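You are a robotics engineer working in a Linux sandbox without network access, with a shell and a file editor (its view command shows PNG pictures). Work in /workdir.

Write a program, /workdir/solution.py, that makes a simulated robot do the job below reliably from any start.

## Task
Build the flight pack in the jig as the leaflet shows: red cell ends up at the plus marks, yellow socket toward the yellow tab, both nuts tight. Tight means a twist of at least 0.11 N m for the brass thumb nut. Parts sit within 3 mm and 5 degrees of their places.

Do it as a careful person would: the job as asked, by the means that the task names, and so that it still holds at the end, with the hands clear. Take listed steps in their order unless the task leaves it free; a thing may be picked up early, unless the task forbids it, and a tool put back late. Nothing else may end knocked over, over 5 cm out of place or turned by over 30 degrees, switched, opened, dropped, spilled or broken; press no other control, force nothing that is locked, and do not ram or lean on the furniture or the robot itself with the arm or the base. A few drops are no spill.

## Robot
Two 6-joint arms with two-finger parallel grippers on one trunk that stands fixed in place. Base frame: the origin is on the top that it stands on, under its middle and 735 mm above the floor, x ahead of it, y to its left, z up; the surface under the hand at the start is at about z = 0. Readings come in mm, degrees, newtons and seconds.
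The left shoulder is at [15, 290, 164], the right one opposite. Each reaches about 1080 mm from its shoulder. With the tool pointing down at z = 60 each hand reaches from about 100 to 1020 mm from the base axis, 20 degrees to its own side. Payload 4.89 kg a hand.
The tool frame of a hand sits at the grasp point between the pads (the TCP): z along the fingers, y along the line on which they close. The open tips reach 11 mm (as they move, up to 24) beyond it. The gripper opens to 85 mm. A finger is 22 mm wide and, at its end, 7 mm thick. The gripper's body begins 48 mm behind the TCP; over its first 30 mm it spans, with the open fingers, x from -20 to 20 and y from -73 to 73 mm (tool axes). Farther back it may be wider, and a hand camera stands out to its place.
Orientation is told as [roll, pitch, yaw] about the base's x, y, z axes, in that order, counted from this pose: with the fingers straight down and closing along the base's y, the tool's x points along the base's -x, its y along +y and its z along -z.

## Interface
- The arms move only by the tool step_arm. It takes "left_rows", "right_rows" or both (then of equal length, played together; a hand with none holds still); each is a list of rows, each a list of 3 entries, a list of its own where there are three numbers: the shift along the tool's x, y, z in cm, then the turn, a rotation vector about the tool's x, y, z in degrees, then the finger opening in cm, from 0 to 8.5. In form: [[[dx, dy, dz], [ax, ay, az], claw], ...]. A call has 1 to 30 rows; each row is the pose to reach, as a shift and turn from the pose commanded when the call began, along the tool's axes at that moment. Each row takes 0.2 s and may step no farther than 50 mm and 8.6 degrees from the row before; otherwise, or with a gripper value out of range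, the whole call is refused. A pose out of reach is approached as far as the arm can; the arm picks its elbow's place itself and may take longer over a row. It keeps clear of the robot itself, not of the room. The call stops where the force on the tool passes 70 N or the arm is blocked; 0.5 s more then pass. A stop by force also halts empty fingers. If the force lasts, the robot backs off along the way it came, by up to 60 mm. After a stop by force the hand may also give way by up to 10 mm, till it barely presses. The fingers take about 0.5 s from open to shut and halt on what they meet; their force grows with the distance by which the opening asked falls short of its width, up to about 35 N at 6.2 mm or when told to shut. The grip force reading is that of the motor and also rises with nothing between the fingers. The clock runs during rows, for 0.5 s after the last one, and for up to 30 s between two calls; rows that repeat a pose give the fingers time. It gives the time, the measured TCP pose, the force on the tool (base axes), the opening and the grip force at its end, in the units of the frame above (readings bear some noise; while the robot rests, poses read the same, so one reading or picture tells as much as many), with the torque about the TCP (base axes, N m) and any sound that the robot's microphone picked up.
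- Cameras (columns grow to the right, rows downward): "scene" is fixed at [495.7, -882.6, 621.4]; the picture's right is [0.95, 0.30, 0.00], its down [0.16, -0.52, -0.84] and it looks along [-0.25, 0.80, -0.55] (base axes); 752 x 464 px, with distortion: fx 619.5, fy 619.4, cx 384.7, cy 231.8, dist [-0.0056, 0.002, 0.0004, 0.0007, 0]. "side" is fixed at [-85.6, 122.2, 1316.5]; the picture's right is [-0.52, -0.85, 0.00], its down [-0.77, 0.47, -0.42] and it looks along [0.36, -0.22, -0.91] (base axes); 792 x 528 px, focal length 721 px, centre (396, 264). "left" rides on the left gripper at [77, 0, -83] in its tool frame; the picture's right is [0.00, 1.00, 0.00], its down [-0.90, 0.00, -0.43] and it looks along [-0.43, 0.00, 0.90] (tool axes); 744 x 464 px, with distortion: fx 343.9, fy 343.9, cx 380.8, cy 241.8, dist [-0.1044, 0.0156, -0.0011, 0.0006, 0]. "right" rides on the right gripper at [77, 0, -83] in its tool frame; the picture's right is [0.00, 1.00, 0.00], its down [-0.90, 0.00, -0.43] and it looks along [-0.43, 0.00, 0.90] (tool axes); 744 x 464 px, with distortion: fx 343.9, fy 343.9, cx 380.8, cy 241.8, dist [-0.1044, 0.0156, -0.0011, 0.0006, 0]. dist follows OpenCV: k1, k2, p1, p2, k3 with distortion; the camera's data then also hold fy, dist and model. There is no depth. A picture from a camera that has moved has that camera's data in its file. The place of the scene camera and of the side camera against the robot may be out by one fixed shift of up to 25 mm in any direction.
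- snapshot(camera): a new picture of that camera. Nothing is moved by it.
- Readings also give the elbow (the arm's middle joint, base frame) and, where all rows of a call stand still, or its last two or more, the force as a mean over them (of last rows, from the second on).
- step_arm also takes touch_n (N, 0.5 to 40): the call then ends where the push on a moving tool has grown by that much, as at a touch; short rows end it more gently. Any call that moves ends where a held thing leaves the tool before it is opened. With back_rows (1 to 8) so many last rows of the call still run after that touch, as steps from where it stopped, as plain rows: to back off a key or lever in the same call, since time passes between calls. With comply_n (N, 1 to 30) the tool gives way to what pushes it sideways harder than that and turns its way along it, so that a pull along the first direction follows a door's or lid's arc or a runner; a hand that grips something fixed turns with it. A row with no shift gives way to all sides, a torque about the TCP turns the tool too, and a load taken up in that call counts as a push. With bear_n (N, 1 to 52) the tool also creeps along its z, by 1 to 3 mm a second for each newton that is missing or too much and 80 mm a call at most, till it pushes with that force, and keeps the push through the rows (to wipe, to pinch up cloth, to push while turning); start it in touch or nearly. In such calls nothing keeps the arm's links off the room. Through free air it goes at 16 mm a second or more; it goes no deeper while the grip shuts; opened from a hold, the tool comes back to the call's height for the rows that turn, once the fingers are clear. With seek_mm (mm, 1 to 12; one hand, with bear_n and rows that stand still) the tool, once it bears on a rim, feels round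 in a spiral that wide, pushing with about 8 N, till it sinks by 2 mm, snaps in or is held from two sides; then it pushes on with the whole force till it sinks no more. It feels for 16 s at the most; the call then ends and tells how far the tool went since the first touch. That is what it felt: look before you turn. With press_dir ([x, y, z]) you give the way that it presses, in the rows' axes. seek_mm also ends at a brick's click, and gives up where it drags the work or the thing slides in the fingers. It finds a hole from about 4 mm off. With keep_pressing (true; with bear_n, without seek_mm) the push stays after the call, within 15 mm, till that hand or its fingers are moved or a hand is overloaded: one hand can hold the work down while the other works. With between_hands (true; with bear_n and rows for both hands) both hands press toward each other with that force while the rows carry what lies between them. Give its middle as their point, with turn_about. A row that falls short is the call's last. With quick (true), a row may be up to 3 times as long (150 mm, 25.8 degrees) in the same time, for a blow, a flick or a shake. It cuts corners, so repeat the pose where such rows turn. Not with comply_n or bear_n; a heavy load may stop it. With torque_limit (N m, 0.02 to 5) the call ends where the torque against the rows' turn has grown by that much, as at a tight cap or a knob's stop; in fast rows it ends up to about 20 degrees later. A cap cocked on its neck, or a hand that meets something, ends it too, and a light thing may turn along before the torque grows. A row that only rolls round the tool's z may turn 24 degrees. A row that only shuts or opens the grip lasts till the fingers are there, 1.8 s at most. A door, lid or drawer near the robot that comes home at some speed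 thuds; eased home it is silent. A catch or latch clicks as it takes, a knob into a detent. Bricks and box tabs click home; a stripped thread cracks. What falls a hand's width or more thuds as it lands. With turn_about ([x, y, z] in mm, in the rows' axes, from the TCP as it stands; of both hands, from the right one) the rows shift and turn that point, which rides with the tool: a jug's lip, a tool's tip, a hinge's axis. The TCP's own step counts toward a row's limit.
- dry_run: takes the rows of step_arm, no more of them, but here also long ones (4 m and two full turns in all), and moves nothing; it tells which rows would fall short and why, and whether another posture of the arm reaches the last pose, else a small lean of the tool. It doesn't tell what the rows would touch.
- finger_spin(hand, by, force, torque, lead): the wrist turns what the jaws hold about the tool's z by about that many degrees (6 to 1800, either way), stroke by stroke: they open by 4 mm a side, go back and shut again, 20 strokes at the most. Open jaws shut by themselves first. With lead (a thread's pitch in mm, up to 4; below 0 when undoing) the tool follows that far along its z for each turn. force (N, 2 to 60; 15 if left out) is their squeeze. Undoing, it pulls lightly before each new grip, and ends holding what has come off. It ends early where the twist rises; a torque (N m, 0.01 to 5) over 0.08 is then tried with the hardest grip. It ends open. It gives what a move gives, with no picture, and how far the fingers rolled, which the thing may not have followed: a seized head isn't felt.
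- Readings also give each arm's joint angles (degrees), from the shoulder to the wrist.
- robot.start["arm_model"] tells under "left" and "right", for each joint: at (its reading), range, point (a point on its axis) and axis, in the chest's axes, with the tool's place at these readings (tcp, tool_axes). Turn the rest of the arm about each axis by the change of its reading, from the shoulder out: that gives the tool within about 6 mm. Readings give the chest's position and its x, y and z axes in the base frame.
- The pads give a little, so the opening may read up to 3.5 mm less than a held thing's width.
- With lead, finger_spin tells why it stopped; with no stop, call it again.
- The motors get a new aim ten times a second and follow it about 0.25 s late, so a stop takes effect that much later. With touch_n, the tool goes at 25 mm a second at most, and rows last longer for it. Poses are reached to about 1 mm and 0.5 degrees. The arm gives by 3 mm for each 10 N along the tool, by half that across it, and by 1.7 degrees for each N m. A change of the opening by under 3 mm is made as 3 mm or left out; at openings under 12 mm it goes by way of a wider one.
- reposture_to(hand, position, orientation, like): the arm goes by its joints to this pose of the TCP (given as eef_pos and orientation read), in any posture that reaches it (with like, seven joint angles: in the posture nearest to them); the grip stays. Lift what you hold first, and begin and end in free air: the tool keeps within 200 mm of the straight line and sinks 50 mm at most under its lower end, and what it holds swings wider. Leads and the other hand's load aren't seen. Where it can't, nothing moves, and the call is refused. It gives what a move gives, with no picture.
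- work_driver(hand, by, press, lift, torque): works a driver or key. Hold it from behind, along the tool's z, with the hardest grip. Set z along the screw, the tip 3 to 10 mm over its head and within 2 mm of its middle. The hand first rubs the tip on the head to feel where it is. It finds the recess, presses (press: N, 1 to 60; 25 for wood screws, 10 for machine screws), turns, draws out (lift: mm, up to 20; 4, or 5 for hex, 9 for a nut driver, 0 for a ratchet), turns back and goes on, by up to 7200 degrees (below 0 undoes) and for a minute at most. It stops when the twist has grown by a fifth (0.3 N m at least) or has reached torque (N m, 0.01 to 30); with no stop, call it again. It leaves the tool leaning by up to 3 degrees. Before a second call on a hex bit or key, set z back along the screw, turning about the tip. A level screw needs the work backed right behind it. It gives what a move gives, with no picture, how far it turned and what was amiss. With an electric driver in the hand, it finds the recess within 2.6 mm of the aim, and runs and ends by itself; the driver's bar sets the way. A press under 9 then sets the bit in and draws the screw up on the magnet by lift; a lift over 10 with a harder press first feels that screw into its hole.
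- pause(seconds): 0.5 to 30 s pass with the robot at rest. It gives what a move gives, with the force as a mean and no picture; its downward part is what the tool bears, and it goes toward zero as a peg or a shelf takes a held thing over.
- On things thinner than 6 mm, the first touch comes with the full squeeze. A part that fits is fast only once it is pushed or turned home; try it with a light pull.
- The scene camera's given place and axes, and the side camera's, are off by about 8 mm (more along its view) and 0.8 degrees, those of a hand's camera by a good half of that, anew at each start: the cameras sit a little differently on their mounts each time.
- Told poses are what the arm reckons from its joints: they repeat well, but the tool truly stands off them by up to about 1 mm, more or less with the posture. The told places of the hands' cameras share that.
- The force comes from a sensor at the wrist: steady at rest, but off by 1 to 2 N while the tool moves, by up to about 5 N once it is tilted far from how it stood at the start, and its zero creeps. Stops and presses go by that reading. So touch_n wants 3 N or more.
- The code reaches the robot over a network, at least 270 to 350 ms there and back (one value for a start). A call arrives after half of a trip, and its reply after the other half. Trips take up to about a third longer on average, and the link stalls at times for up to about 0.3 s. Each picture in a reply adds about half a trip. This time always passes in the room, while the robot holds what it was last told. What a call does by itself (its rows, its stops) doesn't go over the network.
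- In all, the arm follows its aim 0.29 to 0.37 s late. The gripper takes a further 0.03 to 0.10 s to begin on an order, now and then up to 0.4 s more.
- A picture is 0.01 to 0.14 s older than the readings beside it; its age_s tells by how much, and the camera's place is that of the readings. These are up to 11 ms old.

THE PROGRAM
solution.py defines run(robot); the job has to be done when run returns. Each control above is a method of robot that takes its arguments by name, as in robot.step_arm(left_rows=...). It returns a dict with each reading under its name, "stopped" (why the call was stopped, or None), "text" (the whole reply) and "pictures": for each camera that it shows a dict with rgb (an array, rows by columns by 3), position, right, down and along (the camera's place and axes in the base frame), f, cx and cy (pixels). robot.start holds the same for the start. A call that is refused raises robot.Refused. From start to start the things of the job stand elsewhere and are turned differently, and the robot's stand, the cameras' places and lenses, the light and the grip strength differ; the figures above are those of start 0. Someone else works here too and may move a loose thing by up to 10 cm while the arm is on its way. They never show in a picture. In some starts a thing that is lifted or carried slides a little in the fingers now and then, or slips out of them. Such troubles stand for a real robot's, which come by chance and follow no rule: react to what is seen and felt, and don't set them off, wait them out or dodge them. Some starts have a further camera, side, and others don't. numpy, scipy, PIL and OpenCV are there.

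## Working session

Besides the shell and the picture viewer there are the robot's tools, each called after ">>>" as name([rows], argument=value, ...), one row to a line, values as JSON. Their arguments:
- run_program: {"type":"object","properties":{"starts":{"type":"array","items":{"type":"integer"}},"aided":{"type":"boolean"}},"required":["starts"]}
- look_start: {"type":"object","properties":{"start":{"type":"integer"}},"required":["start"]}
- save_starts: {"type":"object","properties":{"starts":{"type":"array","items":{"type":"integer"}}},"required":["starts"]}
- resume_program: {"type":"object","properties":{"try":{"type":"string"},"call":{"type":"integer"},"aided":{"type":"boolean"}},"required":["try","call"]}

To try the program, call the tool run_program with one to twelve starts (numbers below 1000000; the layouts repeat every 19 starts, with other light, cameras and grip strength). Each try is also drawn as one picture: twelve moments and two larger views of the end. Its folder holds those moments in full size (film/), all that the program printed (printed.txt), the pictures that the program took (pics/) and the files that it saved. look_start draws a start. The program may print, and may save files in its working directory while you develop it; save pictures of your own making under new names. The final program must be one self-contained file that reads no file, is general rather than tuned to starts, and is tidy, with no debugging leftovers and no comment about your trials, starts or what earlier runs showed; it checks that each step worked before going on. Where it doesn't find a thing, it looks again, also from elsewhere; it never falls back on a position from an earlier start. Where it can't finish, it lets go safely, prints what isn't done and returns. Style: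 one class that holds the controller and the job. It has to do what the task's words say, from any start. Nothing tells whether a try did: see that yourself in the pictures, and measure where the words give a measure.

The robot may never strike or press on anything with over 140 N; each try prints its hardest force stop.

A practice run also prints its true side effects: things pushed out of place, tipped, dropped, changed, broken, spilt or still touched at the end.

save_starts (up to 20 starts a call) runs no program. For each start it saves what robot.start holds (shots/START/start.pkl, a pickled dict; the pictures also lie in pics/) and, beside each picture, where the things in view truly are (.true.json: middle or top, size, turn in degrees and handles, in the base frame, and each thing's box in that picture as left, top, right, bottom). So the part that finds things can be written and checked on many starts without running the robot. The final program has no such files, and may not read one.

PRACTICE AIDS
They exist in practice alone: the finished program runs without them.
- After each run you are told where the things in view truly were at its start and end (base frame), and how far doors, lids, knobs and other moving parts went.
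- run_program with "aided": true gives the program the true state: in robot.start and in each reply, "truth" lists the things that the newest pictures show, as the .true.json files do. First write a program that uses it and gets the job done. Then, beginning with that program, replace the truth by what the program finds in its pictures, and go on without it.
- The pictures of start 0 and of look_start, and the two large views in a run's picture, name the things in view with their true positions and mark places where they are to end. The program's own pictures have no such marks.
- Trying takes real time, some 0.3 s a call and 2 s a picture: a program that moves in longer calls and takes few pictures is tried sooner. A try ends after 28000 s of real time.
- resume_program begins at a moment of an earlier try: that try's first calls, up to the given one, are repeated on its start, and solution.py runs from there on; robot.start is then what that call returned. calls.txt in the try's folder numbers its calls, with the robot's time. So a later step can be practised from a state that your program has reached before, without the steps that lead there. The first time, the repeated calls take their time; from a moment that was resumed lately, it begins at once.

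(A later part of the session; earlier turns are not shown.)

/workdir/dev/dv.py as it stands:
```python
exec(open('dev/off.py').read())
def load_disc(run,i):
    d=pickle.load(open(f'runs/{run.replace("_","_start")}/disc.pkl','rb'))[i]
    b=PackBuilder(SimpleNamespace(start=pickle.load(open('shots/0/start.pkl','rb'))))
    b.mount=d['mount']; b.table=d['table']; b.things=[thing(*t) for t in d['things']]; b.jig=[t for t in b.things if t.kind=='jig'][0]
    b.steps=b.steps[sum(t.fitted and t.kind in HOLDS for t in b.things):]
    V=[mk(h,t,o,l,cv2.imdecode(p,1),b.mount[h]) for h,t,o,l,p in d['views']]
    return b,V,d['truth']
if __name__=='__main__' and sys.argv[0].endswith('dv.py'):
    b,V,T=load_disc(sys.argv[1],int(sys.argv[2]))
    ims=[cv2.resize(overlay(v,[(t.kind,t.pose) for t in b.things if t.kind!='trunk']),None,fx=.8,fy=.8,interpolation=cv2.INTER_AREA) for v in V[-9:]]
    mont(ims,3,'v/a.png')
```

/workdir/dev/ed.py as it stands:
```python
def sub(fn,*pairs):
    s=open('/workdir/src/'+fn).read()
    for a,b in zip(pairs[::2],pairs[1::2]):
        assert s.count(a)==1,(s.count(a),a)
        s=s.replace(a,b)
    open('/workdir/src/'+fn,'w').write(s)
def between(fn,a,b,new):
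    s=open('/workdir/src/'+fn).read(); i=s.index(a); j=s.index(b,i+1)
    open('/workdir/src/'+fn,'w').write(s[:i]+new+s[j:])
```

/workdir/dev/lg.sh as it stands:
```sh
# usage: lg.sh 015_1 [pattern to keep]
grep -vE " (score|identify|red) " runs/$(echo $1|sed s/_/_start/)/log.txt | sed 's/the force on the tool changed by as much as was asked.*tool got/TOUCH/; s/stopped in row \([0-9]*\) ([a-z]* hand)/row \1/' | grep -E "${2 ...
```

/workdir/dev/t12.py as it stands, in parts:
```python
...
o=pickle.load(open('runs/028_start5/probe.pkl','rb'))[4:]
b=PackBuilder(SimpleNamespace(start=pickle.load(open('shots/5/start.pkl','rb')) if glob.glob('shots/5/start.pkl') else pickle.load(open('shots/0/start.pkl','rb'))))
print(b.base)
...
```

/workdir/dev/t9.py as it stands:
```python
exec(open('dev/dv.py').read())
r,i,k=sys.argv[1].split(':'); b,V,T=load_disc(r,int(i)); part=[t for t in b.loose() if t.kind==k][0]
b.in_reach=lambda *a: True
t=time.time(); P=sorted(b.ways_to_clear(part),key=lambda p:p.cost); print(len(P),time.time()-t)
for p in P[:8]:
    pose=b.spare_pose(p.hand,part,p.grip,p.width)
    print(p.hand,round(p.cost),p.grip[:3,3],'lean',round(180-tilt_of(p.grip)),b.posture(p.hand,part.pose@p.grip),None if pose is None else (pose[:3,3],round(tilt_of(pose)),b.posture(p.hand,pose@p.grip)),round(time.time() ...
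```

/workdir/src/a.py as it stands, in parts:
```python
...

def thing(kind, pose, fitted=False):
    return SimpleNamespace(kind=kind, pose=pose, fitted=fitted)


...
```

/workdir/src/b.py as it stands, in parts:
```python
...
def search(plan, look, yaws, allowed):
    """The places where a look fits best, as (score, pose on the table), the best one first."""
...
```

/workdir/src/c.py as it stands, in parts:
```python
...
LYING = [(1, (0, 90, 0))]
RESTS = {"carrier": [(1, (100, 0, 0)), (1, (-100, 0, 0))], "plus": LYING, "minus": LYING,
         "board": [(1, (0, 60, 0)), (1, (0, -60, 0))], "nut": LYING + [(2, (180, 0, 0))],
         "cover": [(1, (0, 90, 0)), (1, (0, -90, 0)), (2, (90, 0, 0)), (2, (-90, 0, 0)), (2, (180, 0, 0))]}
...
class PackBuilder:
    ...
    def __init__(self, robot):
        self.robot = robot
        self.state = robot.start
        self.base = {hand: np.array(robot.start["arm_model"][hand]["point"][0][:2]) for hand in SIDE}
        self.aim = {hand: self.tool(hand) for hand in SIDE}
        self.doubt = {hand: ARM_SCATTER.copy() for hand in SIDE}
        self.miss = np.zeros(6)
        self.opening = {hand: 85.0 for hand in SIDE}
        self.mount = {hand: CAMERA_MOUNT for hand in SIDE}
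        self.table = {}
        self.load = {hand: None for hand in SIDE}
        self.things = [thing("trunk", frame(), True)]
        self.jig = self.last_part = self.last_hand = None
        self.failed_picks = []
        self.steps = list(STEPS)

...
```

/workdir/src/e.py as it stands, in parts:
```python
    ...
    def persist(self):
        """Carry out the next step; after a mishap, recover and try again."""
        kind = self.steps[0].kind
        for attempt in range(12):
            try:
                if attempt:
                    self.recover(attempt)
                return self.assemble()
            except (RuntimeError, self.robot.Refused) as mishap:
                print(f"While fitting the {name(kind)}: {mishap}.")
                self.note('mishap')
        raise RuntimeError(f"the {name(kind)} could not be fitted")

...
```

```bash
cd /workdir; sh dev/lg.sh 029_6 "plan|aside|MISHAP|DROP|closed|reply|discovered" 230 | sed -n '8,50p' | cut -c1-230; sh dev/lg.sh 029_5 "plan|aside|MISHAP|DROP|discovered" 200 | tail -n 28 | head -n 8; python3 dev/t9.py 029_5:3:board
```

```text
107 279s closed 49.3 37.6 [-0.7, 0.1, 1.5]
123 316s plan plus left [177.14 165.18  -0.  ] tilt 0 lean 0 at [ 0.   0.  79.9] open 37.0 cost 18.62 1
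130 332s closed 21.3 37.6 [-0.6, 0.0, 1.7]
132 335s reply left row 3: the held thing left the tool; the commanded pose is now the measured one [176.9 165.3 135.7] 0.0
132 335s MISHAP RuntimeError: the red-up cell has slipped out of the fingers ['persist', 'assemble', 'insert', 'insert', 'travel', 'rise', 'shift', 'glide', 'play', 'play']
165 395s discovered 2 cover(376,-217,90) board(271,-177,15) plus(502,142,-105) plus(177,164,-0) plus(542,239,-101) minus(368,110,82) minus(308,108,46) minus(307,160,-84) nut(260,57,156) nut(301,6,-142)
168 429s plan plus left [176.67 164.13   0.  ] tilt 0 lean 0 at [ 0.   0.  79.9] open 37.0 cost 18.73 1
175 445s closed 21.3 38.3 [-0.5, 0.0, 1.3]
176 446s DROP plus [176.9 163.8  91.8]
177 448s MISHAP RuntimeError: the red-up cell has slipped out of the fingers ['persist', 'assemble', 'fetch', 'pick', 'shift', 'glide', 'play', 'play']
210 508s discovered 3 cover(376,-217,91) board(271,-177,16) plus(502,142,-145) plus(177,164,121) minus(368,110,85) minus(308,108,55) plus(542,239,-139) minus(306,160,14) nut(260,57,61) nut(301,6,167)
213 544s plan plus left [177.1  164.09   0.  ] tilt 0 lean 0 at [ 0.   0.  79.9] open 37.0 cost 18.71 1
220 560s closed 21.3 37.9 [-0.6, 0.2, 1.3]
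235 585s plan plus left [542.14 238.99  -0.  ] tilt 0 lean 0 at [ 0.   0.  79.9] open 37.0 cost 31.31 1
242 602s closed 21.3 37.9 [-0.4, 0.0, 1.5]
243 604s MISHAP RuntimeError: the red-up cell has slipped out of the fingers ['persist', 'assemble', 'fetch', 'pick', 'shift', 'glide', 'play', 'play']
244 605s reply left row 1: the held thing left the tool; the commanded pose is now the measured one [542.3 237.8  94.7] 0.0
244 605s MISHAP RuntimeError: the left hand was stopped: row 1: the held thing left the tool; the commanded pose is now the measured one ['persist', 'recover', 'free_hands', 'rise', 'shift', 'glide']
277 667s discovered 4 cover(376,-217,91) board(271,-177,15) plus(502,142,-158) plus(542,238,-164) minus(368,110,110) minus(308,108,14) minus(307,160,6) nut(302,6,61) nut(261,58,46)
280 703s plan plus left [541.93 238.38   0.  ] tilt 0 lean 0 at [ 0.   0.  79.9] open 37.0 cost 31.39 1
287 718s closed 20.7 37.4 [-0.9, 0.6, 1.4]
302 743s plan plus left [502.36 141.67   0.  ] tilt 0 lean 0 at [ 0.   0.  79.9] open 37.0 cost 27.18 1
309 760s closed 20.7 37.5 [-0.5, 0.6, 1.9]
312 768s DROP plus [370.  -72.2 205.9]
313 769s MISHAP RuntimeError: the red-up cell has slipped out of the fingers ['persist', 'assemble', 'insert', 'insert', 'travel', 'glide', 'play', 'play']
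340 812s discovered 5 cover(376,-217,91) board(271,-177,15) minus(368,110,135) minus(308,108,-6) minus(307,160,-19) nut(302,6,-52) nut(261,57,-35)
358 879s discovered 6 cover(376,-217,91) board(271,-177,15) minus(308,108,12) minus(368,110,129) minus(306,160,-7) plus(61,1,-108,z11,tilt90) nut(302,6,-59) nut(261,58,-39)
358 879s MISHAP RuntimeError: no hand has room to take the red-up cell to its seat ['persist', 'assemble', 'fetch']
392 976s discovered 7 cover(376,-217,91) board(271,-177,16) minus(368,110,118) minus(308,108,23) minus(306,160,-2) minus(38,-65,72,z11,tilt90) nut(261,57,-21) nut(301,6,-36)
392 976s MISHAP RuntimeError: no hand has room to take the red-up cell to its seat ['persist', 'assemble', 'fetch']
426 1074s discovered 8 cover(376,-217,91) board(271,-177,15) minus(368,110,154) minus(308,108,33) minus(306,160,-31) plus(57,3,-104,z11,tilt90) nut(261,57,-35) nut(302,6,-16)
429 1110s MISHAP RuntimeError: no hand has room to take the red-up cell to its seat ['persist', 'assemble', 'fetch']
462 1174s discovered 9 cover(376,-217,91) board(271,-177,16) minus(367,110,134) minus(306,160,-15) minus(308,108,3) plus(60,2,-108,z11,tilt90) nut(302,6,-136) nut(260,58,-84)
462 1174s MISHAP RuntimeError: no hand has room to take the red-up cell to its seat ['persist', 'assemble', 'fetch']
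496 1272s discovered 10 cover(376,-217,91) board(271,-177,15) minus(368,110,167) minus(308,109,4) minus(307,160,-35) minus(39,-65,73,z11,tilt90) nut(302,6,-19) nut(260,57,-71)
496 1272s MISHAP RuntimeError: no hand has room to take the red-up cell to its seat ['persist', 'assemble', 'fetch']
530 1369s discovered 11 cover(376,-217,91) board(271,-177,15) minus(368,110,108) minus(308,108,-2) minus(307,160,-45) plus(61,1,-109,z11,tilt90) nut(261,57,-59) nut(302,6,-17)
530 1369s MISHAP RuntimeError: no hand has room to take the red-up cell to its seat ['persist', 'assemble', 'fetch']
564 1467s discovered 12 cover(376,-217,91) board(271,-177,15) minus(368,110,156) minus(306,161,-38) minus(308,108,72) plus(56,3,-103,z11,tilt90) nut(261,57,-46) nut(302,6,-57)
567 1503s MISHAP RuntimeError: no hand has room to take the red-up cell to its seat ['persist', 'assemble', 'fetch']
600 1568s discovered 13 cover(376,-217,91) board(271,-177,15) minus(367,109,153) minus(307,109,15) minus(306,161,-87) minus(39,-65,73,z11,tilt90) nut(302,6,-75) nut(261,57,-83)
603 1604s MISHAP RuntimeError: no hand has room to take the red-up cell to its seat ['persist', 'assemble', 'fetch']
636 1667s discovered 14 cover(376,-217,91) board(271,-177,15) minus(368,110,137) minus(307,160,-48) minus(308,109,3) plus(60,2,-107,z11,tilt90) nut(302,6,-36) nut(261,57,13)
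193 438s plan minus left [294.75 249.33   4.  ] tilt 0 lean 0 at [ 0.   0.  83.9] open 37.0 cost 25.55 1
215 479s plan minus left [235.04 247.6    4.  ] tilt 0 lean 0 at [ 0.   0.  83.9] open 37.0 cost 26.45 1
237 519s plan minus left [233.62 299.15   4.  ] tilt 12 lean 12 at [-0.96  3.59 85.66] open 37.0 cost 30.05 1
268 580s plan board right [ 433.41 -153.09    0.  ] tilt 0 lean 0 at [14.    0.   29.08] open 29.4 cost 23.91 1
278 607s DROP board [380.4  37.2 155.7]
279 608s MISHAP RuntimeError: the board has slipped out of the fingers ['persist', 'assemble', 'insert', 'insert', 'travel', 'glide', 'play', 'play']
314 672s discovered 2 cover(282,-183,-89) board(508,28,-89,z15,tilt180) nut(195,107,-5) nut(315,61,-24)
314 672s MISHAP RuntimeError: no hand has room to take the board to its seat ['persist', 'assemble', 'fetch']
0 0.59311842918396
```

```bash
cd /workdir && python3 - <<'E'
import glob,re
for f in sorted(glob.glob('runs/*/log.txt')):
    L=open(f).read().split('\n')
    for i,l in enumerate(L):
        if 'MISHAP' in l and ('slipped' in l or 'shifted' in l or 'does not sit' in l) and not any('DROP' in x for x in L[max(0,i-3):i]):
            prev=[x for x in L[max(0,i-2):i] if ' reply ' in x]
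            cl=[x for x in L[:i] if ' closed ' in x][-1].split()[:2]
            pl=[x for x in L[:i] if ' plan ' in x][-1]
            print(f[5:-8],l.split()[:2],cl,re.sub(r'.*RuntimeError: ','',l)[:40],re.findall(r"'(\w+)'",l)[2:6],re.search(r'\[.*?\]',pl).group(0),re.sub(r'.*measured one','',prev[-1])[-32:] if prev else '')
E
```

```text
022_start0 ['64', '164s'] ['62', '160s'] the carrier has slipped out of the finge ['insert', 'insert', 'travel', 'rise'] [ 292.08 -269.88    0.  ]  [ 291.3 -269.3  160.3] 0.0
022_start2 ['710', '1961s'] ['704', '1946s'] the nut has slipped out of the fingers [ ['fetch', 'clear', 'set_aside', 'feel'] [381.47 -85.47   8.5 ]  [ 362.4 -126.   133.1] 0.0
022_start2 ['764', '2063s'] ['754', '2049s'] the nut does not sit in the fingers as i ['insert', 'insert', 'see_load'] [ 378.9  -120.82    0.  ] 
024_start0 ['297', '747s'] ['294', '743s'] the red-down cell has slipped out of the ['fetch', 'clear', 'set_aside', 'travel'] [290.35 135.38   4.  ]  [290.4 134.6 160.1] 0.0
024_start2 ['375', '895s'] ['373', '892s'] the red-down cell has slipped out of the ['insert', 'insert', 'travel', 'rise'] [360.07 220.18  -1.  ]  [360.3 220.  198.6] 0.0
024_start2 ['824', '2122s'] ['822', '2118s'] the nut has slipped out of the fingers [ ['insert', 'insert', 'travel', 'rise'] [ 279.96 -100.      0.  ]  [278.8 -99.9 159.2] 0.0
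024_start3 ['433', '915s'] ['430', '912s'] the red-up cell has slipped out of the f ['fetch', 'clear', 'set_aside', 'travel'] [465.3   12.88  10.71]  [476.5  20.5 137.5] 0.0
024_start3 ['926', '2112s'] ['923', '2108s'] the nut has slipped out of the fingers [ ['fetch', 'clear', 'set_aside', 'travel'] [199.99 -60.04   0.  ]  [200.8 -60.2 152.3] 0.0
024_start3 ['1218', '2738s'] ['1216', '2735s'] the cover has slipped out of the fingers ['insert', 'insert', 'travel', 'rise'] [ 419.73 -279.68    0.  ]  [ 420.3 -280.6  184.3] 0.0
025_start0 ['206', '773s'] ['204', '769s'] the carrier has slipped out of the finge ['insert', 'insert', 'travel', 'rise'] [320.4  340.78   0.  ]  [319.4 340.2 157.9] 0.0
026_start2 ['384', '934s'] ['364', '903s'] the red-down cell has shifted too far in ['insert', 'insert'] [380.09 219.83  -1.  ] 
026_start2 ['453', '1090s'] ['433', '1060s'] the red-down cell has shifted too far in ['insert', 'insert'] [240.34 118.91  -1.  ] 
026_start2 ['530', '1258s'] ['502', '1216s'] the red-down cell has shifted too far in ['insert', 'insert'] [240.56 119.52  -0.76] 
026_start2 ['607', '1426s'] ['579', '1384s'] the red-down cell has shifted too far in ['insert', 'insert'] [240.69 119.64  -1.  ] 
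026_start2 ['676', '1582s'] ['656', '1552s'] the red-down cell has shifted too far in ['insert', 'insert'] [240.59 119.21  -0.87] 
026_start2 ['726', '1710s'] ['725', '1708s'] the red-down cell has slipped out of the ['fetch', 'pick', 'shift', 'glide'] [240.85 119.08  -1.  ]  [241.3 119.1  95.1] 0.0
026_start5 ['308', '729s'] ['288', '698s'] the red-down cell has shifted too far in ['insert', 'insert'] [235.03 247.52   4.  ] 
026_start5 ['385', '897s'] ['357', '853s'] the red-down cell has shifted too far in ['insert', 'insert'] [233.38 300.02   4.  ] 
026_start5 ['454', '1056s'] ['434', '1026s'] the red-down cell has shifted too far in ['insert', 'insert'] [400.97 220.28  -1.  ] 
026_start5 ['531', '1224s'] ['503', '1183s'] the red-down cell has shifted too far in ['insert', 'insert'] [400.73 219.73  -1.  ] 
026_start5 ['600', '1380s'] ['580', '1350s'] the red-down cell has shifted too far in ['insert', 'insert'] [400.67 220.24  -1.  ] 
026_start5 ['669', '1536s'] ['649', '1506s'] the red-down cell has shifted too far in ['insert', 'insert'] [399.3  220.29  -1.  ] 
026_start6 ['220', '550s'] ['217', '546s'] the red-up cell has slipped out of the f ['fetch', 'clear', 'set_aside', 'travel'] [214.34  98.06  10.71]  [204.5  32.6 176.6] 0.0
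026_start6 ['378', '937s'] ['377', '936s'] the red-down cell has slipped out of the ['fetch', 'pick', 'shift', 'glide'] [367.63 109.99   4.  ]  [367.9 109.  100.2] 0.0
026_start6 ['665', '1525s'] ['621', '1459s'] the red-down cell has shifted too far in ['insert', 'insert'] [239.79 -59.63  -1.6 ] 
026_start6 ['752', '1710s'] ['716', '1656s'] the red-down cell has shifted too far in ['insert', 'insert'] [241.32 -59.39  -1.  ] 
027_start6 ['64', '160s'] ['62', '156s'] the carrier has slipped out of the finge ['insert', 'insert', 'travel', 'rise'] [ 105.75 -150.16   -0.  ]  [ 105.2 -150.   160.3] 0.0
027_start6 ['132', '336s'] ['131', '334s'] the red-up cell has slipped out of the f ['fetch', 'pick', 'shift', 'glide'] [177.27 165.57  -0.  ]  [177.7 164.8  96. ] 0.0
027_start6 ['358', '884s'] ['355', '878s'] the red-up cell has slipped out of the f ['insert', 'insert', 'travel', 'glide'] [179.99 -19.91   0.  ]  [314.3 -48.5 206.4] 0.0
027_start6 ['399', '994s'] ['395', '987s'] the red-up cell has slipped out of the f ['fetch', 'clear', 'set_aside', 'travel'] [212.78   9.79  10.71]  [193.1 -22.8 180.7] 0.0
027_start6 ['467', '1188s'] ['463', '1177s'] the red-up cell has slipped out of the f ['fetch', 'clear', 'set_aside', 'travel'] [198.05  11.34  10.71]  [204.3 -17.1 200.6] 0.0
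029_start6 ['132', '335s'] ['130', '332s'] the red-up cell has slipped out of the f ['insert', 'insert', 'travel', 'rise'] [177.14 165.18  -0.  ]  [176.9 165.3 135.7] 0.0
029_start6 ['243', '604s'] ['242', '602s'] the red-up cell has slipped out of the f ['fetch', 'pick', 'shift', 'glide'] [542.14 238.99  -0.  ] 
029_start9 ['283', '707s'] ['280', '700s'] the red-up cell has slipped out of the f ['insert', 'insert', 'travel', 'glide'] [281.5  345.39  -0.  ]  [341.8 275.6 205.5] 0.0
```

```bash
cd /workdir && for d in runs/01[4-9]* runs/02[01]*; do echo "$d: $(grep -h 'While\|Stopped\|built' $d/printed.txt | cut -c1-90 | tr '\n' '|')"; done; python3 - <<'E'
exec(open('dev/ed.py').read())
sub('c.py','''"board": [(1, (0, 60, 0)), (1, (0, -60, 0))], "nut": LYING + [(2, (180, 0, 0))],''','''"board": [(1, (0, 60, 0)), (1, (0, -60, 0)), (2, (0, 75, 0)), (2, (0, -75, 0))],
         "nut": LYING + [(2, (180, 0, 0))],''')
E
python3 dev/t9.py 029_5:3:board
```

```text
runs/014_start0: 
runs/015_start0: The pack is built and both nuts are tight.|
runs/015_start1: While fitting the red-up cell: the red-up cell does not go in.|While fitting the red-up cell: the red-up cell does not go in.|While fitting the nut: no nut is in sight.|The pack is built and both nuts are tight.|
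runs/015_start11: While fitting the carrier: the carrier is not where it was seen.|While fitting the carrier: the carrier is not where it was seen.|While fitting the carrier: no carrier is in sight.|While fitting the carrier: no carrier is in sight.|While fitting the carrier: no carrier is in sight.|While fitting the carrier: no carrier is in sight.|Stopped because the carrier could not be fitted. Not fitted: carrier, red-up cell, red-up |
runs/016_start1: 
runs/016_start11: 
runs/016_start2: 
runs/016_start3: 
runs/016_start4: 
runs/016_start5: 
runs/016_start6: 
runs/016_start7: 
runs/016_start8: 
runs/017_start11: While fitting the carrier: the left hand did not get to its place.|While fitting the carrier: the left hand did not get to its place.|While fitting the carrier: the left hand did not get to its place.|While fitting the carrier: the left hand did not get to its place.|While fitting the carrier: the left hand did not get to its place.|While fitting the carrier: the left hand did not get to its place.|Stopped because the carrier could not be fitted. Not fitted: carrier, red-up cell, red-up |
runs/017_start2: The pack is built and both nuts are tight.|
runs/017_start4: The pack is built and both nuts are tight.|
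runs/017_start5: While fitting the red-up cell: the left hand was stopped: stopped in row 6 (left hand): th|While fitting the red-up cell: the left hand was stopped: stopped in row 21 (left hand): t|The pack is built and both nuts are tight.|
runs/017_start7: While fitting the nut: the nut is not where it was seen.|The pack is built and both nuts are tight.|
runs/018_start11: 
runs/019_start10: The pack is built and both nuts are tight.|
runs/019_start11: While fitting the carrier: the carrier does not go in.|While fitting the carrier: the left hand did not get to its place.|While fitting the carrier: the left hand did not get to its place.|While fitting the carrier: the left hand did not get to its place.|While fitting the carrier: the left hand did not get to its place.|While fitting the carrier: the left hand did not get to its place.|Stopped because the carrier could not be fitted. Not fitted: carrier, red-up cell, red-up |
runs/019_start3: While fitting the red-down cell: the left hand was stopped: stopped in row 2 (left hand): |While fitting the nut: the nut is not where it was seen.|The pack is built and both nuts are tight.|
runs/019_start6: While fitting the nut: the nut is not where it was seen.|The pack is built and both nuts are tight.|
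runs/019_start8: While fitting the cover: the cover is not where it was seen.|While fitting the cover: the cover is not where it was seen.|The pack is built and both nuts are tight.|
runs/019_start9: While fitting the red-up cell: the left hand was stopped: stopped in row 2 (left hand): th|While fitting the board: the right hand was stopped: stopped in row 14 (right hand): the h|The pack is built and both nuts are tight.|
runs/020_start11: While fitting the red-up cell: no hand has room to take the red-up cell.|While fitting the red-up cell: no hand has room to take the red-up cell.|While fitting the red-up cell: no hand has room to take the red-up cell.|While fitting the red-up cell: no hand has room to take the red-up cell.|While fitting the red-up cell: no hand has room to take the red-up cell.|While fitting the red-up cell: no hand has room to take the red-up cell.|Stopped because the red-up cell could not be fitted. Not fitted: red-up cell, red-up cell,|
runs/020_start12: The pack is built and both nuts are tight.|
runs/020_start13: While fitting the carrier: the right hand was stopped: stopped in row 7 (right hand): the |While fitting the carrier: no carrier is in sight.|While fitting the carrier: no carrier is in sight.|While fitting the carrier: no carrier is in sight.|While fitting the carrier: no carrier is in sight.|While fitting the carrier: no carrier is in sight.|Stopped because the carrier could not be fitted. Not fitted: carrier, red-up cell, red-up |
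runs/020_start14: While fitting the carrier: the right hand was stopped: stopped in row 3 (right hand): the |While fitting the board: the left hand was stopped: stopped in row 7 (left hand): the held|While fitting the nut: the right hand was stopped: stopped in row 7 (right hand): the held|While fitting the nut: the nut does not go in.|While fitting the nut: no nut is in sight.|While fitting the nut: no nut is in sight.|While fitting the nut: no nut is in sight.|While fitting the nut: no nut is in sight.|Stopped because the nut could not be fitted. Not fitted: nut.|
runs/020_start15: While fitting the carrier: the left hand was stopped: stopped in row 7 (left hand): the he|While fitting the red-down cell: the left hand was stopped: stopped in row 2 (left hand): |The pack is built and both nuts are tight.|
runs/020_start16: The pack is built and both nuts are tight.|
runs/021_start11: The pack is built and both nuts are tight.|
runs/021_start13: The pack is built and both nuts are tight.|
runs/021_start14: While fitting the nut: the nut is not where it was seen.|The pack is built and both nuts are tight.|
runs/021_start17: While fitting the nut: the nut is not where it was seen.|The pack is built and both nuts are tight.|
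runs/021_start18: The pack is built and both nuts are tight.|
12 0.6170387268066406
left 432 [ 12.9   0.  -11.9] lean 135 [-41.58 741.01  25.33  36.79  30.25 -37.92] (array([ 479.4 , -121.56,   48.54]), 75, array([-58.18, 797.46,  57.92,  39.28,  49.76, 136.98])) 1
left 432 [ 12.9   0.  -11.9] lean 135 [-41.58 741.01  25.33  36.79  30.25 -37.92] (array([ 479.4 , -121.56,   48.54]), 75, array([-58.18, 797.46,  57.92,  39.28,  49.76, 136.98])) 1
right 433 [ 16.44   0.   -15.44] lean 135 [ 15.17 528.72  28.78 -11.26  45.14  70.36] (array([ 480.26, -121.66,   48.54]), 75, array([ -7.94, 425.98,  60.42,  13.46,  59.06, -74.41])) 1
right 433 [ 16.44   0.   -15.44] lean 135 [  15.17  528.72   28.78  -11.26   45.14 -109.64] (array([ 480.26, -121.66,   48.54]), 75, array([ -7.94, 425.98,  60.42,  13.46,  59.06, 105.59])) 1
left 434 [ 12.9   0.  -11.9] lean 135 [-41.58 741.01  25.33  36.79  30.25 142.08] (array([ 479.4 , -121.56,   48.54]), 75, array([-58.18, 797.46,  57.92,  39.28,  49.76, -43.02])) 1
left 434 [ 12.9   0.  -11.9] lean 135 [-41.58 741.01  25.33  36.79  30.25 142.08] (array([ 479.4 , -121.56,   48.54]), 75, array([-58.18, 797.46,  57.92,  39.28,  49.76, -43.02])) 1
right 435 [ 16.44   0.   -15.44] lean 135 [ 15.17 528.72  28.78 -11.26  45.14  70.36] (array([ 480.26, -121.66,   48.54]), 75, array([ -7.94, 425.98,  60.42,  13.46,  59.06, -74.41])) 1
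right 435 [ 16.44   0.   -15.44] lean 135 [  15.17  528.72   28.78  -11.26   45.14 -109.64] (array([ 480.26, -121.66,   48.54]), 75, array([ -7.94, 425.98,  60.42,  13.46,  59.06, 105.59])) 1
```

```bash
cd /workdir && cat > dev/final.sh <<'E'
cd /workdir; cat src/?.py | grep -vE '^\s*self\.(note|show)\(' > solution.py; python3 -c "import ast;ast.parse(open('solution.py').read())"; wc -l solution.py; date
E
cat > dev/lint.py <<'E'
import ast,re,collections
src=open('solution.py').read(); T=ast.parse(src)
words=collections.Counter(re.findall(r'[A-Za-z_]\w*',src))
for n in ast.walk(T):
    if isinstance(n,ast.FunctionDef):
        if words[n.name]<2: print('unused def',n.name)
        st={x.id for x in ast.walk(n) if isinstance(x,ast.Name) and isinstance(x.ctx,ast.Store)}|{a.arg for a in n.args.args}
        ld={x.id for x in ast.walk(n) if isinstance(x,ast.Name) and isinstance(x.ctx,ast.Load)}
        if st-ld-{'_'}: print('unused in',n.name,st-ld-{'_'})
        if not ast.get_docstring(n): print('  nodoc',n.name,end=';')
print()
for n in T.body:
    for x in ast.walk(n) if isinstance(n,ast.Assign) else []:
        if isinstance(x,ast.Name) and isinstance(x.ctx,ast.Store) and words[x.id]<2: print('unused',x.id)
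    if isinstance(n,(ast.Import,ast.ImportFrom)):
        for a in n.names:
            if words[a.asname or a.name]<2: print('unused import',a.name)
print(collections.Counter(len(l)//5*5 for l in src.split('\n') if len(l)>=100))
E
sh dev/final.sh; python3 dev/lint.py
```

```text
1561 solution.py
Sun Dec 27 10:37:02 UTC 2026
  nodoc frame;  nodoc rotation_vector;  nodoc yaw_of;  nodoc tilt_of;  nodoc at_height;  nodoc circle;  nodoc oblong;  nodoc level;  nodoc prism;  nodoc name;  nodoc thing;  nodoc middle;  nodoc stands;  nodoc ramp;  nodoc disc;unused def run
  nodoc run;  nodoc plan;  nodoc score;unused def __init__
  nodoc __init__;  nodoc is_between_fingers;  nodoc set_fingers;  nodoc loose;unused in points {'self'}
  nodoc points;  nodoc view;  nodoc find_jig;unused in vacant {'self'}
  nodoc look_round;unused in grip_for {'self'}
unused in room {'self'}
  nodoc obstacles;unused in rest_for {'self'}
unused in approach {'self'}
  nodoc way_is_free;  nodoc plan_step;  nodoc let_go;  nodoc build;  nodoc misfit;  nodoc cost;  nodoc is_handy;  nodoc goal;
Counter({100: 54, 105: 32, 110: 18, 115: 3})
```

```bash
cd /workdir && sed -i -E 's/\.fitted\b/.fixed/g; s/fitted=False/fixed=False/; s/fitted=fitted/fixed=fixed/' src/?.py dev/*.py && python3 - <<'E'
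exec(open('dev/ed.py').read())
s=open('src/e.py').read().replace('except (RuntimeError, self.robot.Refused) as mishap','except self.mishaps as mishap'); open('src/e.py','w').write(s)
sub('c.py','''        self.state = robot.start
''','''        self.mishaps = (RuntimeError, ValueError, robot.Refused)
        self.state = robot.start
''')
sub('a.py','''def thing(kind, pose, fixed=False):
''','''def thing(kind, pose, fixed=False):
    """Something on the table. A fixed thing is part of the pack or is never to be moved."""
''')
E
sed -i "s/SimpleNamespace(start=/SimpleNamespace(Refused=KeyError,start=/" dev/*.py; grep -n "fitted" src/?.py; sh dev/mk.sh
```

```text
src/e.py:467:        raise RuntimeError(f"the {name(kind)} could not be fitted")
src/e.py:487:            print(f"Stopped because {mishap}. Not fitted: {left}.")
1619 solution.py
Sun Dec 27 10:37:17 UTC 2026
```

>>> run_program(starts=[1020,1021,1022,1023,1024,1025])

```text
start 1020: the program ran to its end; ended at 951 s after 319 calls; force stops 0; side effects: none; picture: runs/030_start1020/film.png
truly, at the start (base frame, mm): black cell carrier middle [428.0, -64.0, 49.0], turned -113.0 degrees; green contact board middle [304.0, -280.0, 8.0], turned 67.0 degrees; orange pack cover middle [452.0, -232.0, 38.0], turned 173.0 degrees; green lithium cell middle [224.0, 181.0, 35.0], turned -84.0 degrees; green lithium cell middle [296.0, 231.0, 40.0], turned -42.0 degrees; green lithium cell middle [457.0, 133.0, 35.0], turned -117.0 degrees; green lithium cell middle [294.0, 179.0, 40.0], turned 58.0 degrees; green lithium cell middle [242.0, 230.0, 35.0], turned 30.0 degrees; green lithium cell middle [354.0, 177.0, 40.0], turned 158.0 degrees; brass thumb nut middle [165.0, 81.0, 9.0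], turned -146.0 degrees; brass thumb nut middle [213.0, -103.0, 9.0], turned 111.0 degrees; leaflet middle [609.0, 118.0, 133.0], turned -91.0 degrees; blue cell stand middle [326.0, 230.0, 12.0], turned -92.0 degrees
truly, at the end (base frame, mm): black cell carrier middle [330.0, -6.0, 61.0], turned -90.0 degrees; green contact board middle [330.0, 0.0, 95.0], turned -90.0 degrees; orange pack cover middle [331.0, 0.0, 61.0], turned -90.0 degrees; green lithium cell middle [319.0, 23.0, 52.0], turned -133.0 degrees; green lithium cell middle [342.0, 23.0, 52.0], turned -80.0 degrees; green lithium cell middle [318.0, -23.0, 52.0], turned 152.0 degrees; green lithium cell middle [319.0, 0.0, 52.0], turned 39.0 degrees; green lithium cell middle [342.0, 0.0, 52.0], turned 2.0 degrees; green lithium cell middle [342.0, -23.0, 52.0], turned 98.0 degrees; brass thumb nut middle [330.0, 43.0, 108.0], turned -163.0 degrees; brass thumb nut middle [330.0, -44.0, 108.0], turned 86.0 degrees
The pack is built and both nuts are tight.

start 1021: the program ran to its end; ended at 1550 s after 580 calls; force stops 0; side effects: none; picture: runs/030_start1021/film.png
truly, at the start (base frame, mm): black cell carrier middle [334.0, -136.0, 49.0], turned 102.0 degrees; green contact board middle [477.0, 47.0, 8.0], turned 114.0 degrees; orange pack cover middle [526.0, -236.0, 38.0], turned -137.0 degrees; green lithium cell middle [233.0, 174.0, 35.0], turned -164.0 degrees; green lithium cell middle [355.0, 266.0, 40.0], turned -33.0 degrees; green lithium cell middle [541.0, 217.0, 35.0], turned 82.0 degrees; green lithium cell middle [362.0, 214.0, 40.0], turned 67.0 degrees; green lithium cell middle [486.0, 397.0, 35.0], turned -166.0 degrees; green lithium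 cell middle [421.0, 222.0, 40.0], turned 167.0 degrees; brass thumb nut middle [242.0, -13.0, 9.0], turned 70.0 degrees; brass thumb nut middle [276.0, 70.0, 9.0], turned 86.0 degrees; leaflet middle [700.0, 86.0, 133.0], turned -87.0 degrees; blue cell stand middle [385.0, 270.0, 12.0], turned -83.0 degrees
truly, at the end (base frame, mm): black cell carrier middle [380.0, 44.0, 61.0], turned -90.0 degrees; green contact board middle [380.0, 50.0, 95.0], turned -90.0 degrees; orange pack cover middle [380.0, 50.0, 61.0], turned -91.0 degrees; green lithium cell middle [391.0, 50.0, 52.0], turned -171.0 degrees; green lithium cell middle [392.0, 73.0, 52.0], turned -64.0 degrees; green lithium cell middle [368.0, 73.0, 52.0], turned 15.0 degrees; green lithium cell middle [369.0, 50.0, 52.0], turned 33.0 degrees; green lithium cell middle [368.0, 27.0, 52.0], turned -38.0 degrees; green lithium cell middle [392.0, 27.0, 52.0], turned 103.0 degrees; brass thumb nut middle [380.0, 6.0, 108.0], turned -15.0 degrees; brass thumb nut middle [380.0, 93.0, 108.0], turned 75.0 degrees
While fitting the carrier: the carrier has slipped out of the fingers.
While fitting the red-up cell: the red-up cell has slipped out of the fingers.
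While fitting the red-up cell: the red-up cell has slipped out of the fingers.
While fitting the nut: the nut has slipped out of the fingers.
The pack is built and both nuts are tight.

start 1022: the program ran to its end; ended at 953 s after 318 calls; force stops 0; side effects: none; picture: runs/030_start1022/film.png
truly, at the start (base frame, mm): black cell carrier middle [152.0, -18.0, 49.0], turned -13.0 degrees; green contact board middle [162.0, -230.0, 8.0], turned -48.0 degrees; orange pack cover middle [430.0, -122.0, 38.0], turned -152.0 degrees; green lithium cell middle [297.0, 425.0, 35.0], turned -156.0 degrees; green lithium cell middle [289.0, 212.0, 40.0], turned -26.0 degrees; green lithium cell middle [453.0, 216.0, 35.0], turned -117.0 degrees; green lithium cell middle [301.0, 162.0, 40.0], turned 74.0 degrees; green lithium cell middle [307.0, 366.0, 35.0], turned -68.0 degrees; green lithium cell middle [360.0, 177.0, 40.0], turned 174.0 degrees; brass thumb nut middle [173.0, 50.0, 9.0], turned 78.0 degrees; brass thumb nut middle [211.0, 72.0, 9.0], turned 30.0 degrees; leaflet middle [681.0, 80.0, 133.0], turned -83.0 degrees; blue cell stand middle [318.0, 220.0, 12.0], turned -76.0 degrees
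truly, at the end (base frame, mm): black cell carrier middle [380.0, 44.0, 61.0], turned -91.0 degrees; green contact board middle [380.0, 50.0, 95.0], turned -90.0 degrees; orange pack cover middle [380.0, 50.0, 61.0], turned -91.0 degrees; green lithium cell middle [368.0, 27.0, 52.0], turned 66.0 degrees; green lithium cell middle [392.0, 73.0, 52.0], turned -42.0 degrees; green lithium cell middle [368.0, 73.0, 52.0], turned 166.0 degrees; green lithium cell middle [369.0, 50.0, 52.0], turned 57.0 degrees; green lithium cell middle [392.0, 50.0, 52.0], turned -133.0 degrees; green lithium cell middle [391.0, 27.0, 52.0], turned 117.0 degrees; brass thumb nut middle [380.0, 6.0, 108.0], turned 57.0 degrees; brass thumb nut middle [380.0, 93.0, 108.0], turned -1.0 degrees
The pack is built and both nuts are tight.

start 1023: the program ran to its end; ended at 1280 s after 481 calls; force stops 0; side effects: none; picture: runs/030_start1023/film.png
truly, at the start (base frame, mm): black cell carrier middle [258.0, -175.0, 49.0], turned -127.0 degrees; green contact board middle [442.0, -36.0, 8.0], turned 174.0 degrees; orange pack cover middle [448.0, -185.0, 38.0], turned 135.0 degrees; green lithium cell middle [244.0, 380.0, 35.0], turned -14.0 degrees; green lithium cell middle [195.0, 198.0, 40.0], turned -11.0 degrees; green lithium cell middle [304.0, 352.0, 35.0], turned 41.0 degrees; green lithium cell middle [220.0, 153.0, 40.0], turned 89.0 degrees; green lithium cell middle [223.0, 273.0, 40.0], turned 139.0 degrees; green lithium cell middle [273.0, 182.0, 40.0], turned -171.0 degrees; brass thumb nut middle [230.0, 47.0, 9.0], turned -17.0 degrees; brass thumb nut middle [151.0, -77.0, 9.0], turned 37.0 degrees; leaflet middle [633.0, -8.0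, 133.0], turned -89.0 degrees; blue cell stand middle [222.0, 213.0, 12.0], turned -61.0 degrees
truly, at the end (base frame, mm): black cell carrier middle [330.0, 44.0, 61.0], turned -91.0 degrees; green contact board middle [330.0, 50.0, 95.0], turned -90.0 degrees; orange pack cover middle [330.0, 50.0, 61.0], turned -90.0 degrees; green lithium cell middle [319.0, 27.0, 52.0], turned -57.0 degrees; green lithium cell middle [342.0, 73.0, 52.0], turned -19.0 degrees; green lithium cell middle [341.0, 50.0, 52.0], turned -17.0 degrees; green lithium cell middle [319.0, 50.0, 52.0], turned 78.0 degrees; green lithium cell middle [319.0, 73.0, 52.0], turned 70.0 degrees; green lithium cell middle [341.0, 27.0, 52.0], turned 137.0 degrees; brass thumb nut middle [330.0, 93.0, 108.0], turned -30.0 degrees; brass thumb nut middle [330.0, 6.0, 108.0], turned 1.0 degrees
While fitting the red-up cell: the red-up cell has slipped out of the fingers.
While fitting the red-up cell: the red-up cell has slipped out of the fingers.
The pack is built and both nuts are tight.

start 1024: the program ran to its end; ended at 1625 s after 609 calls; force stops 0; side effects: none; picture: runs/030_start1024/film.png
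truly, at the start (base frame, mm): black cell carrier middle [256.0, -215.0, 49.0], turned -25.0 degrees; green contact board middle [472.0, -341.0, 8.0], turned 122.0 degrees; orange pack cover middle [486.0, -173.0, 38.0], turned -81.0 degrees; green lithium cell middle [173.0, 208.0, 11.0], turned 34.0 degrees; green lithium cell middle [240.0, 105.0, 40.0], turned -19.0 degrees; green lithium cell middle [296.0, 126.0, 40.0], turned 31.0 degrees; green lithium cell middle [258.0, 56.0, 40.0], turned 81.0 degrees; green lithium cell middle [412.0, 37.0, 35.0], turned 109.0 degrees; green lithium cell middle [314.0, 77.0, 40.0], turned -179.0 degrees; brass thumb nut middle [189.0, -100.0, 9.0], turned 111.0 degrees; brass thumb nut middle [359.0, -207.0, 9.0], turned 171.0 degrees; leaflet middle [659.0, -18.0, 133.0], turned -84.0 degrees
truly, at the end (base frame, mm): black cell carrier middle [380.0, -105.0, 61.0], turned -91.0 degrees; green contact board middle [380.0, -100.0, 95.0], turned -91.0 degrees; orange pack cover middle [380.0, -100.0, 61.0], turned -91.0 degrees; green lithium cell middle [368.0, -123.0, 52.0], turned -48.0 degrees; green lithium cell middle [392.0, -77.0, 52.0], turned -34.0 degrees; green lithium cell middle [391.0, -100.0, 52.0], turned 17.0 degrees; green lithium cell middle [369.0, -100.0, 52.0], turned 97.0 degrees; green lithium cell middle [368.0, -77.0, 52.0], turned 73.0 degrees; green lithium cell middle [391.0, -124.0, 52.0], turned 168.0 degrees; brass thumb nut middle [380.0, -56.0, 108.0], turned 72.0 degrees; brass thumb nut middle [380.0, -143.0, 108.0], turned 117.0 degrees
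While fitting the red-up cell: the red-up cell has slipped out of the fingers.
While fitting the cover: the cover has slipped out of the fingers.
While fitting the cover: the cover is not where it was seen.
The pack is built and both nuts are tight.

start 1025: the program ran to its end; ended at 1459 s after 495 calls; force stops 0; side effects: none; picture: runs/030_start1025/film.png
truly, at the start (base frame, mm): black cell carrier middle [525.0, -285.0, 49.0], turned 3.0 degrees; green contact board middle [264.0, -109.0, 8.0], turned 128.0 degrees; orange pack cover middle [499.0, 16.0, 38.0], turned -3.0 degrees; green lithium cell middle [261.0, 289.0, 35.0], turned -106.0 degrees; green lithium cell middle [333.0, 245.0, 40.0], turned -44.0 degrees; green lithium cell middle [534.0, 247.0, 35.0], turned 121.0 degrees; green lithium cell middle [329.0, 193.0, 40.0], turned 56.0 degrees; green lithium cell middle [364.0, 364.0, 35.0], turned 130.0 degrees; green lithium cell middle [389.0, 188.0, 40.0], turned 156.0 degrees; brass thumb nut middle [187.0, 138.0, 9.0], turned -94.0 degrees; brass thumb nut middle [291.0, -12.0, 9.0], turned 2.0 degrees; leaflet middle [715.0, 49.0, 133.0], turned -90.0 degrees; blue cell stand middle [363.0, 242.0, 12.0], turned -94.0 degrees
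truly, at the end (base frame, mm): black cell carrier middle [380.0, 45.0, 61.0], turned -91.0 degrees; green contact board middle [380.0, 51.0, 95.0], turned -90.0 degrees; orange pack cover middle [380.0, 50.0, 61.0], turned -90.0 degrees; green lithium cell middle [368.0, 74.0, 52.0], turned -178.0 degrees; green lithium cell middle [392.0, 73.0, 52.0], turned -63.0 degrees; green lithium cell middle [368.0, 28.0, 52.0], turned 15.0 degrees; green lithium cell middle [369.0, 51.0, 52.0], turned 43.0 degrees; green lithium cell middle [392.0, 50.0, 52.0], turned 72.0 degrees; green lithium cell middle [391.0, 27.0, 52.0], turned 93.0 degrees; brass thumb nut middle [380.0, 94.0, 108.0], turned -106.0 degrees; brass thumb nut middle [380.0, 7.0, 108.0], turned -46.0 degrees
While fitting the red-up cell: the red-up cell has slipped out of the fingers.
While fitting the red-down cell: the red-down cell has slipped out of the fingers.
While fitting the red-down cell: the red-down cell has slipped out of the fingers.
While fitting the nut: the nut is not where it was seen.
The pack is built and both nuts are tight.
```

```bash
cd /workdir; for s in 1020 1021 1022 1023 1024 1025; do echo $s $(sh dev/lg.sh 030_$s " twist " | cut -d' ' -f4,5); sh dev/lg.sh 030_$s "MISHAP|reply.*held thing|aside" 170 | sed -E "s/RuntimeError: //; s/'persist', 'assemble', //; s/the commanded pose is now the measured one//" ; done; ls runs/030_start1024 runs/030_start1024/film; cat runs/030_start1024/printed.txt | tail -3
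```

```text
1020 340.0 the 0.21 1 360.0 the 0.16 0
1021 354.0 the 0.17 2 403.0 the 0.18 2
67 166s reply right row 11: the held thing left the tool;  [379.3  51.2 125.8] 2.8
67 166s MISHAP the carrier has slipped out of the fingers ['insert', 'feel', 'play']
146 347s reply left heard: thud | row 9: the held thing left the tool;  [467.3 248.8 206.7] 0.0
146 347s MISHAP the red-up cell has slipped out of the fingers ['insert', 'travel', 'glide', 'play']
208 490s aside [519.96 159.91   0.  ] 0.0 tool tilt 60.2
210 495s reply left heard: thud | row 11: the held thing left the tool;  [519.5 322.8 184.3] 0.0
210 495s MISHAP the red-up cell has slipped out of the fingers ['fetch', 'clear', 'set_aside', 'travel', 'glide', 'play']
257 613s aside [198.05 151.34  10.71] 90.0 tool tilt 0.14
286 665s aside [179.93  39.94   0.  ] 0.0 tool tilt 60.2
477 1186s reply right row 5: the held thing left the tool;  [241.9 -13.3 133.9] 0.0
477 1186s MISHAP the nut has slipped out of the fingers ['insert', 'travel', 'rise', 'shift', 'glide', 'play']
523 1281s aside [224.59 -27.88   8.38] 90.0 tool tilt 0.0
540 1322s aside [220.04 -20.     0.  ] 0.0 tool tilt 45.0
1022 388.0 the 0.17 0 339.0 the 0.22 1
1023 353.0 the 0.2 1 353.0 the 0.2 1
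132 296s reply right row 5: the held thing left the tool;  [243.9 379.7 189.9] 0.0
132 296s MISHAP the red-up cell has slipped out of the fingers ['insert', 'travel', 'rise', 'shift', 'glide', 'play']
193 410s aside [343.84 239.96  10.71] 90.0 tool tilt 14.9
194 414s reply right row 5: the held thing left the tool;  [209.2 381.7 121.1] 0.0
194 414s MISHAP the red-up cell has slipped out of the fingers ['fetch', 'clear', 'set_aside', 'travel', 'rise', 'shift', 'glide', 'p
247 522s aside [343.84 239.96  10.71] 90.0 tool tilt 15.3
265 569s aside [359.96 219.91   0.  ] 0.0 tool tilt 45.1
1024 354.0 the 0.19 1 364.0 the 0.18 2
109 243s reply left heard: thud | row 7: the held thing left the tool;  [411.9  37.1 204.6] 0.0
109 243s MISHAP the red-up cell has slipped out of the fingers ['insert', 'travel', 'rise', 'shift', 'glide', 'play']
183 392s aside [399.96 236.16  10.71] 90.0 tool tilt 0.1
201 440s aside [379.91 219.99   0.  ] 0.0 tool tilt 59.8
338 707s reply right row 6: the held thing left the tool;  [ 485.8 -172.5  186. ] 0.0
338 707s MISHAP the cover has slipped out of the fingers ['insert', 'travel', 'rise', 'shift', 'glide', 'play']
363 776s MISHAP the cover is not where it was seen ['fetch', 'clear', 'pick', 'sight']
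410 897s aside [ 407.35 -281.23   55.  ] 90.0 tool tilt 45.0
463 1028s aside [ 420.04 -320.06    0.  ] 0.0 tool tilt 45.0
570 1411s aside [ 240.01 -140.03    0.  ] 0.0 tool tilt 0.22
1025 350.0 the 0.2 1 378.0 the 0.21 1
130 309s reply left row 5: the held thing left the tool;  [533.7 247.8 174.5] 0.0
130 309s MISHAP the red-up cell has slipped out of the fingers ['insert', 'travel', 'rise', 'shift', 'glide', 'play']
218 521s reply left row 2: the held thing left the tool;  [329.8 193.8 100. ] 0.0
218 521s MISHAP the red-down cell has slipped out of the fingers ['fetch', 'pick', 'shift', 'glide', 'play']
262 638s reply left row 2: the held thing left the tool;  [330.1 192.7 100.3] 0.0
262 638s MISHAP the red-down cell has slipped out of the fingers ['fetch', 'pick', 'shift', 'glide', 'play']
426 1154s MISHAP the nut is not where it was seen ['fetch', 'pick', 'sight']
runs/030_start1024:
calls.txt
disc.pkl
film
film.png
log.txt
pics
printed.txt
shots.pkl
solution.py

runs/030_start1024/film:
00_0s.png
01_38s.png
02_79s.png
03_155s.png
04_228s.png
05_339s.png
06_528s.png
07_727s.png
08_975s.png
09_1149s.png
10_1372s.png
11_1625s.png
While fitting the cover: the cover has slipped out of the fingers.
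While fitting the cover: the cover is not where it was seen.
The pack is built and both nuts are tight.
```

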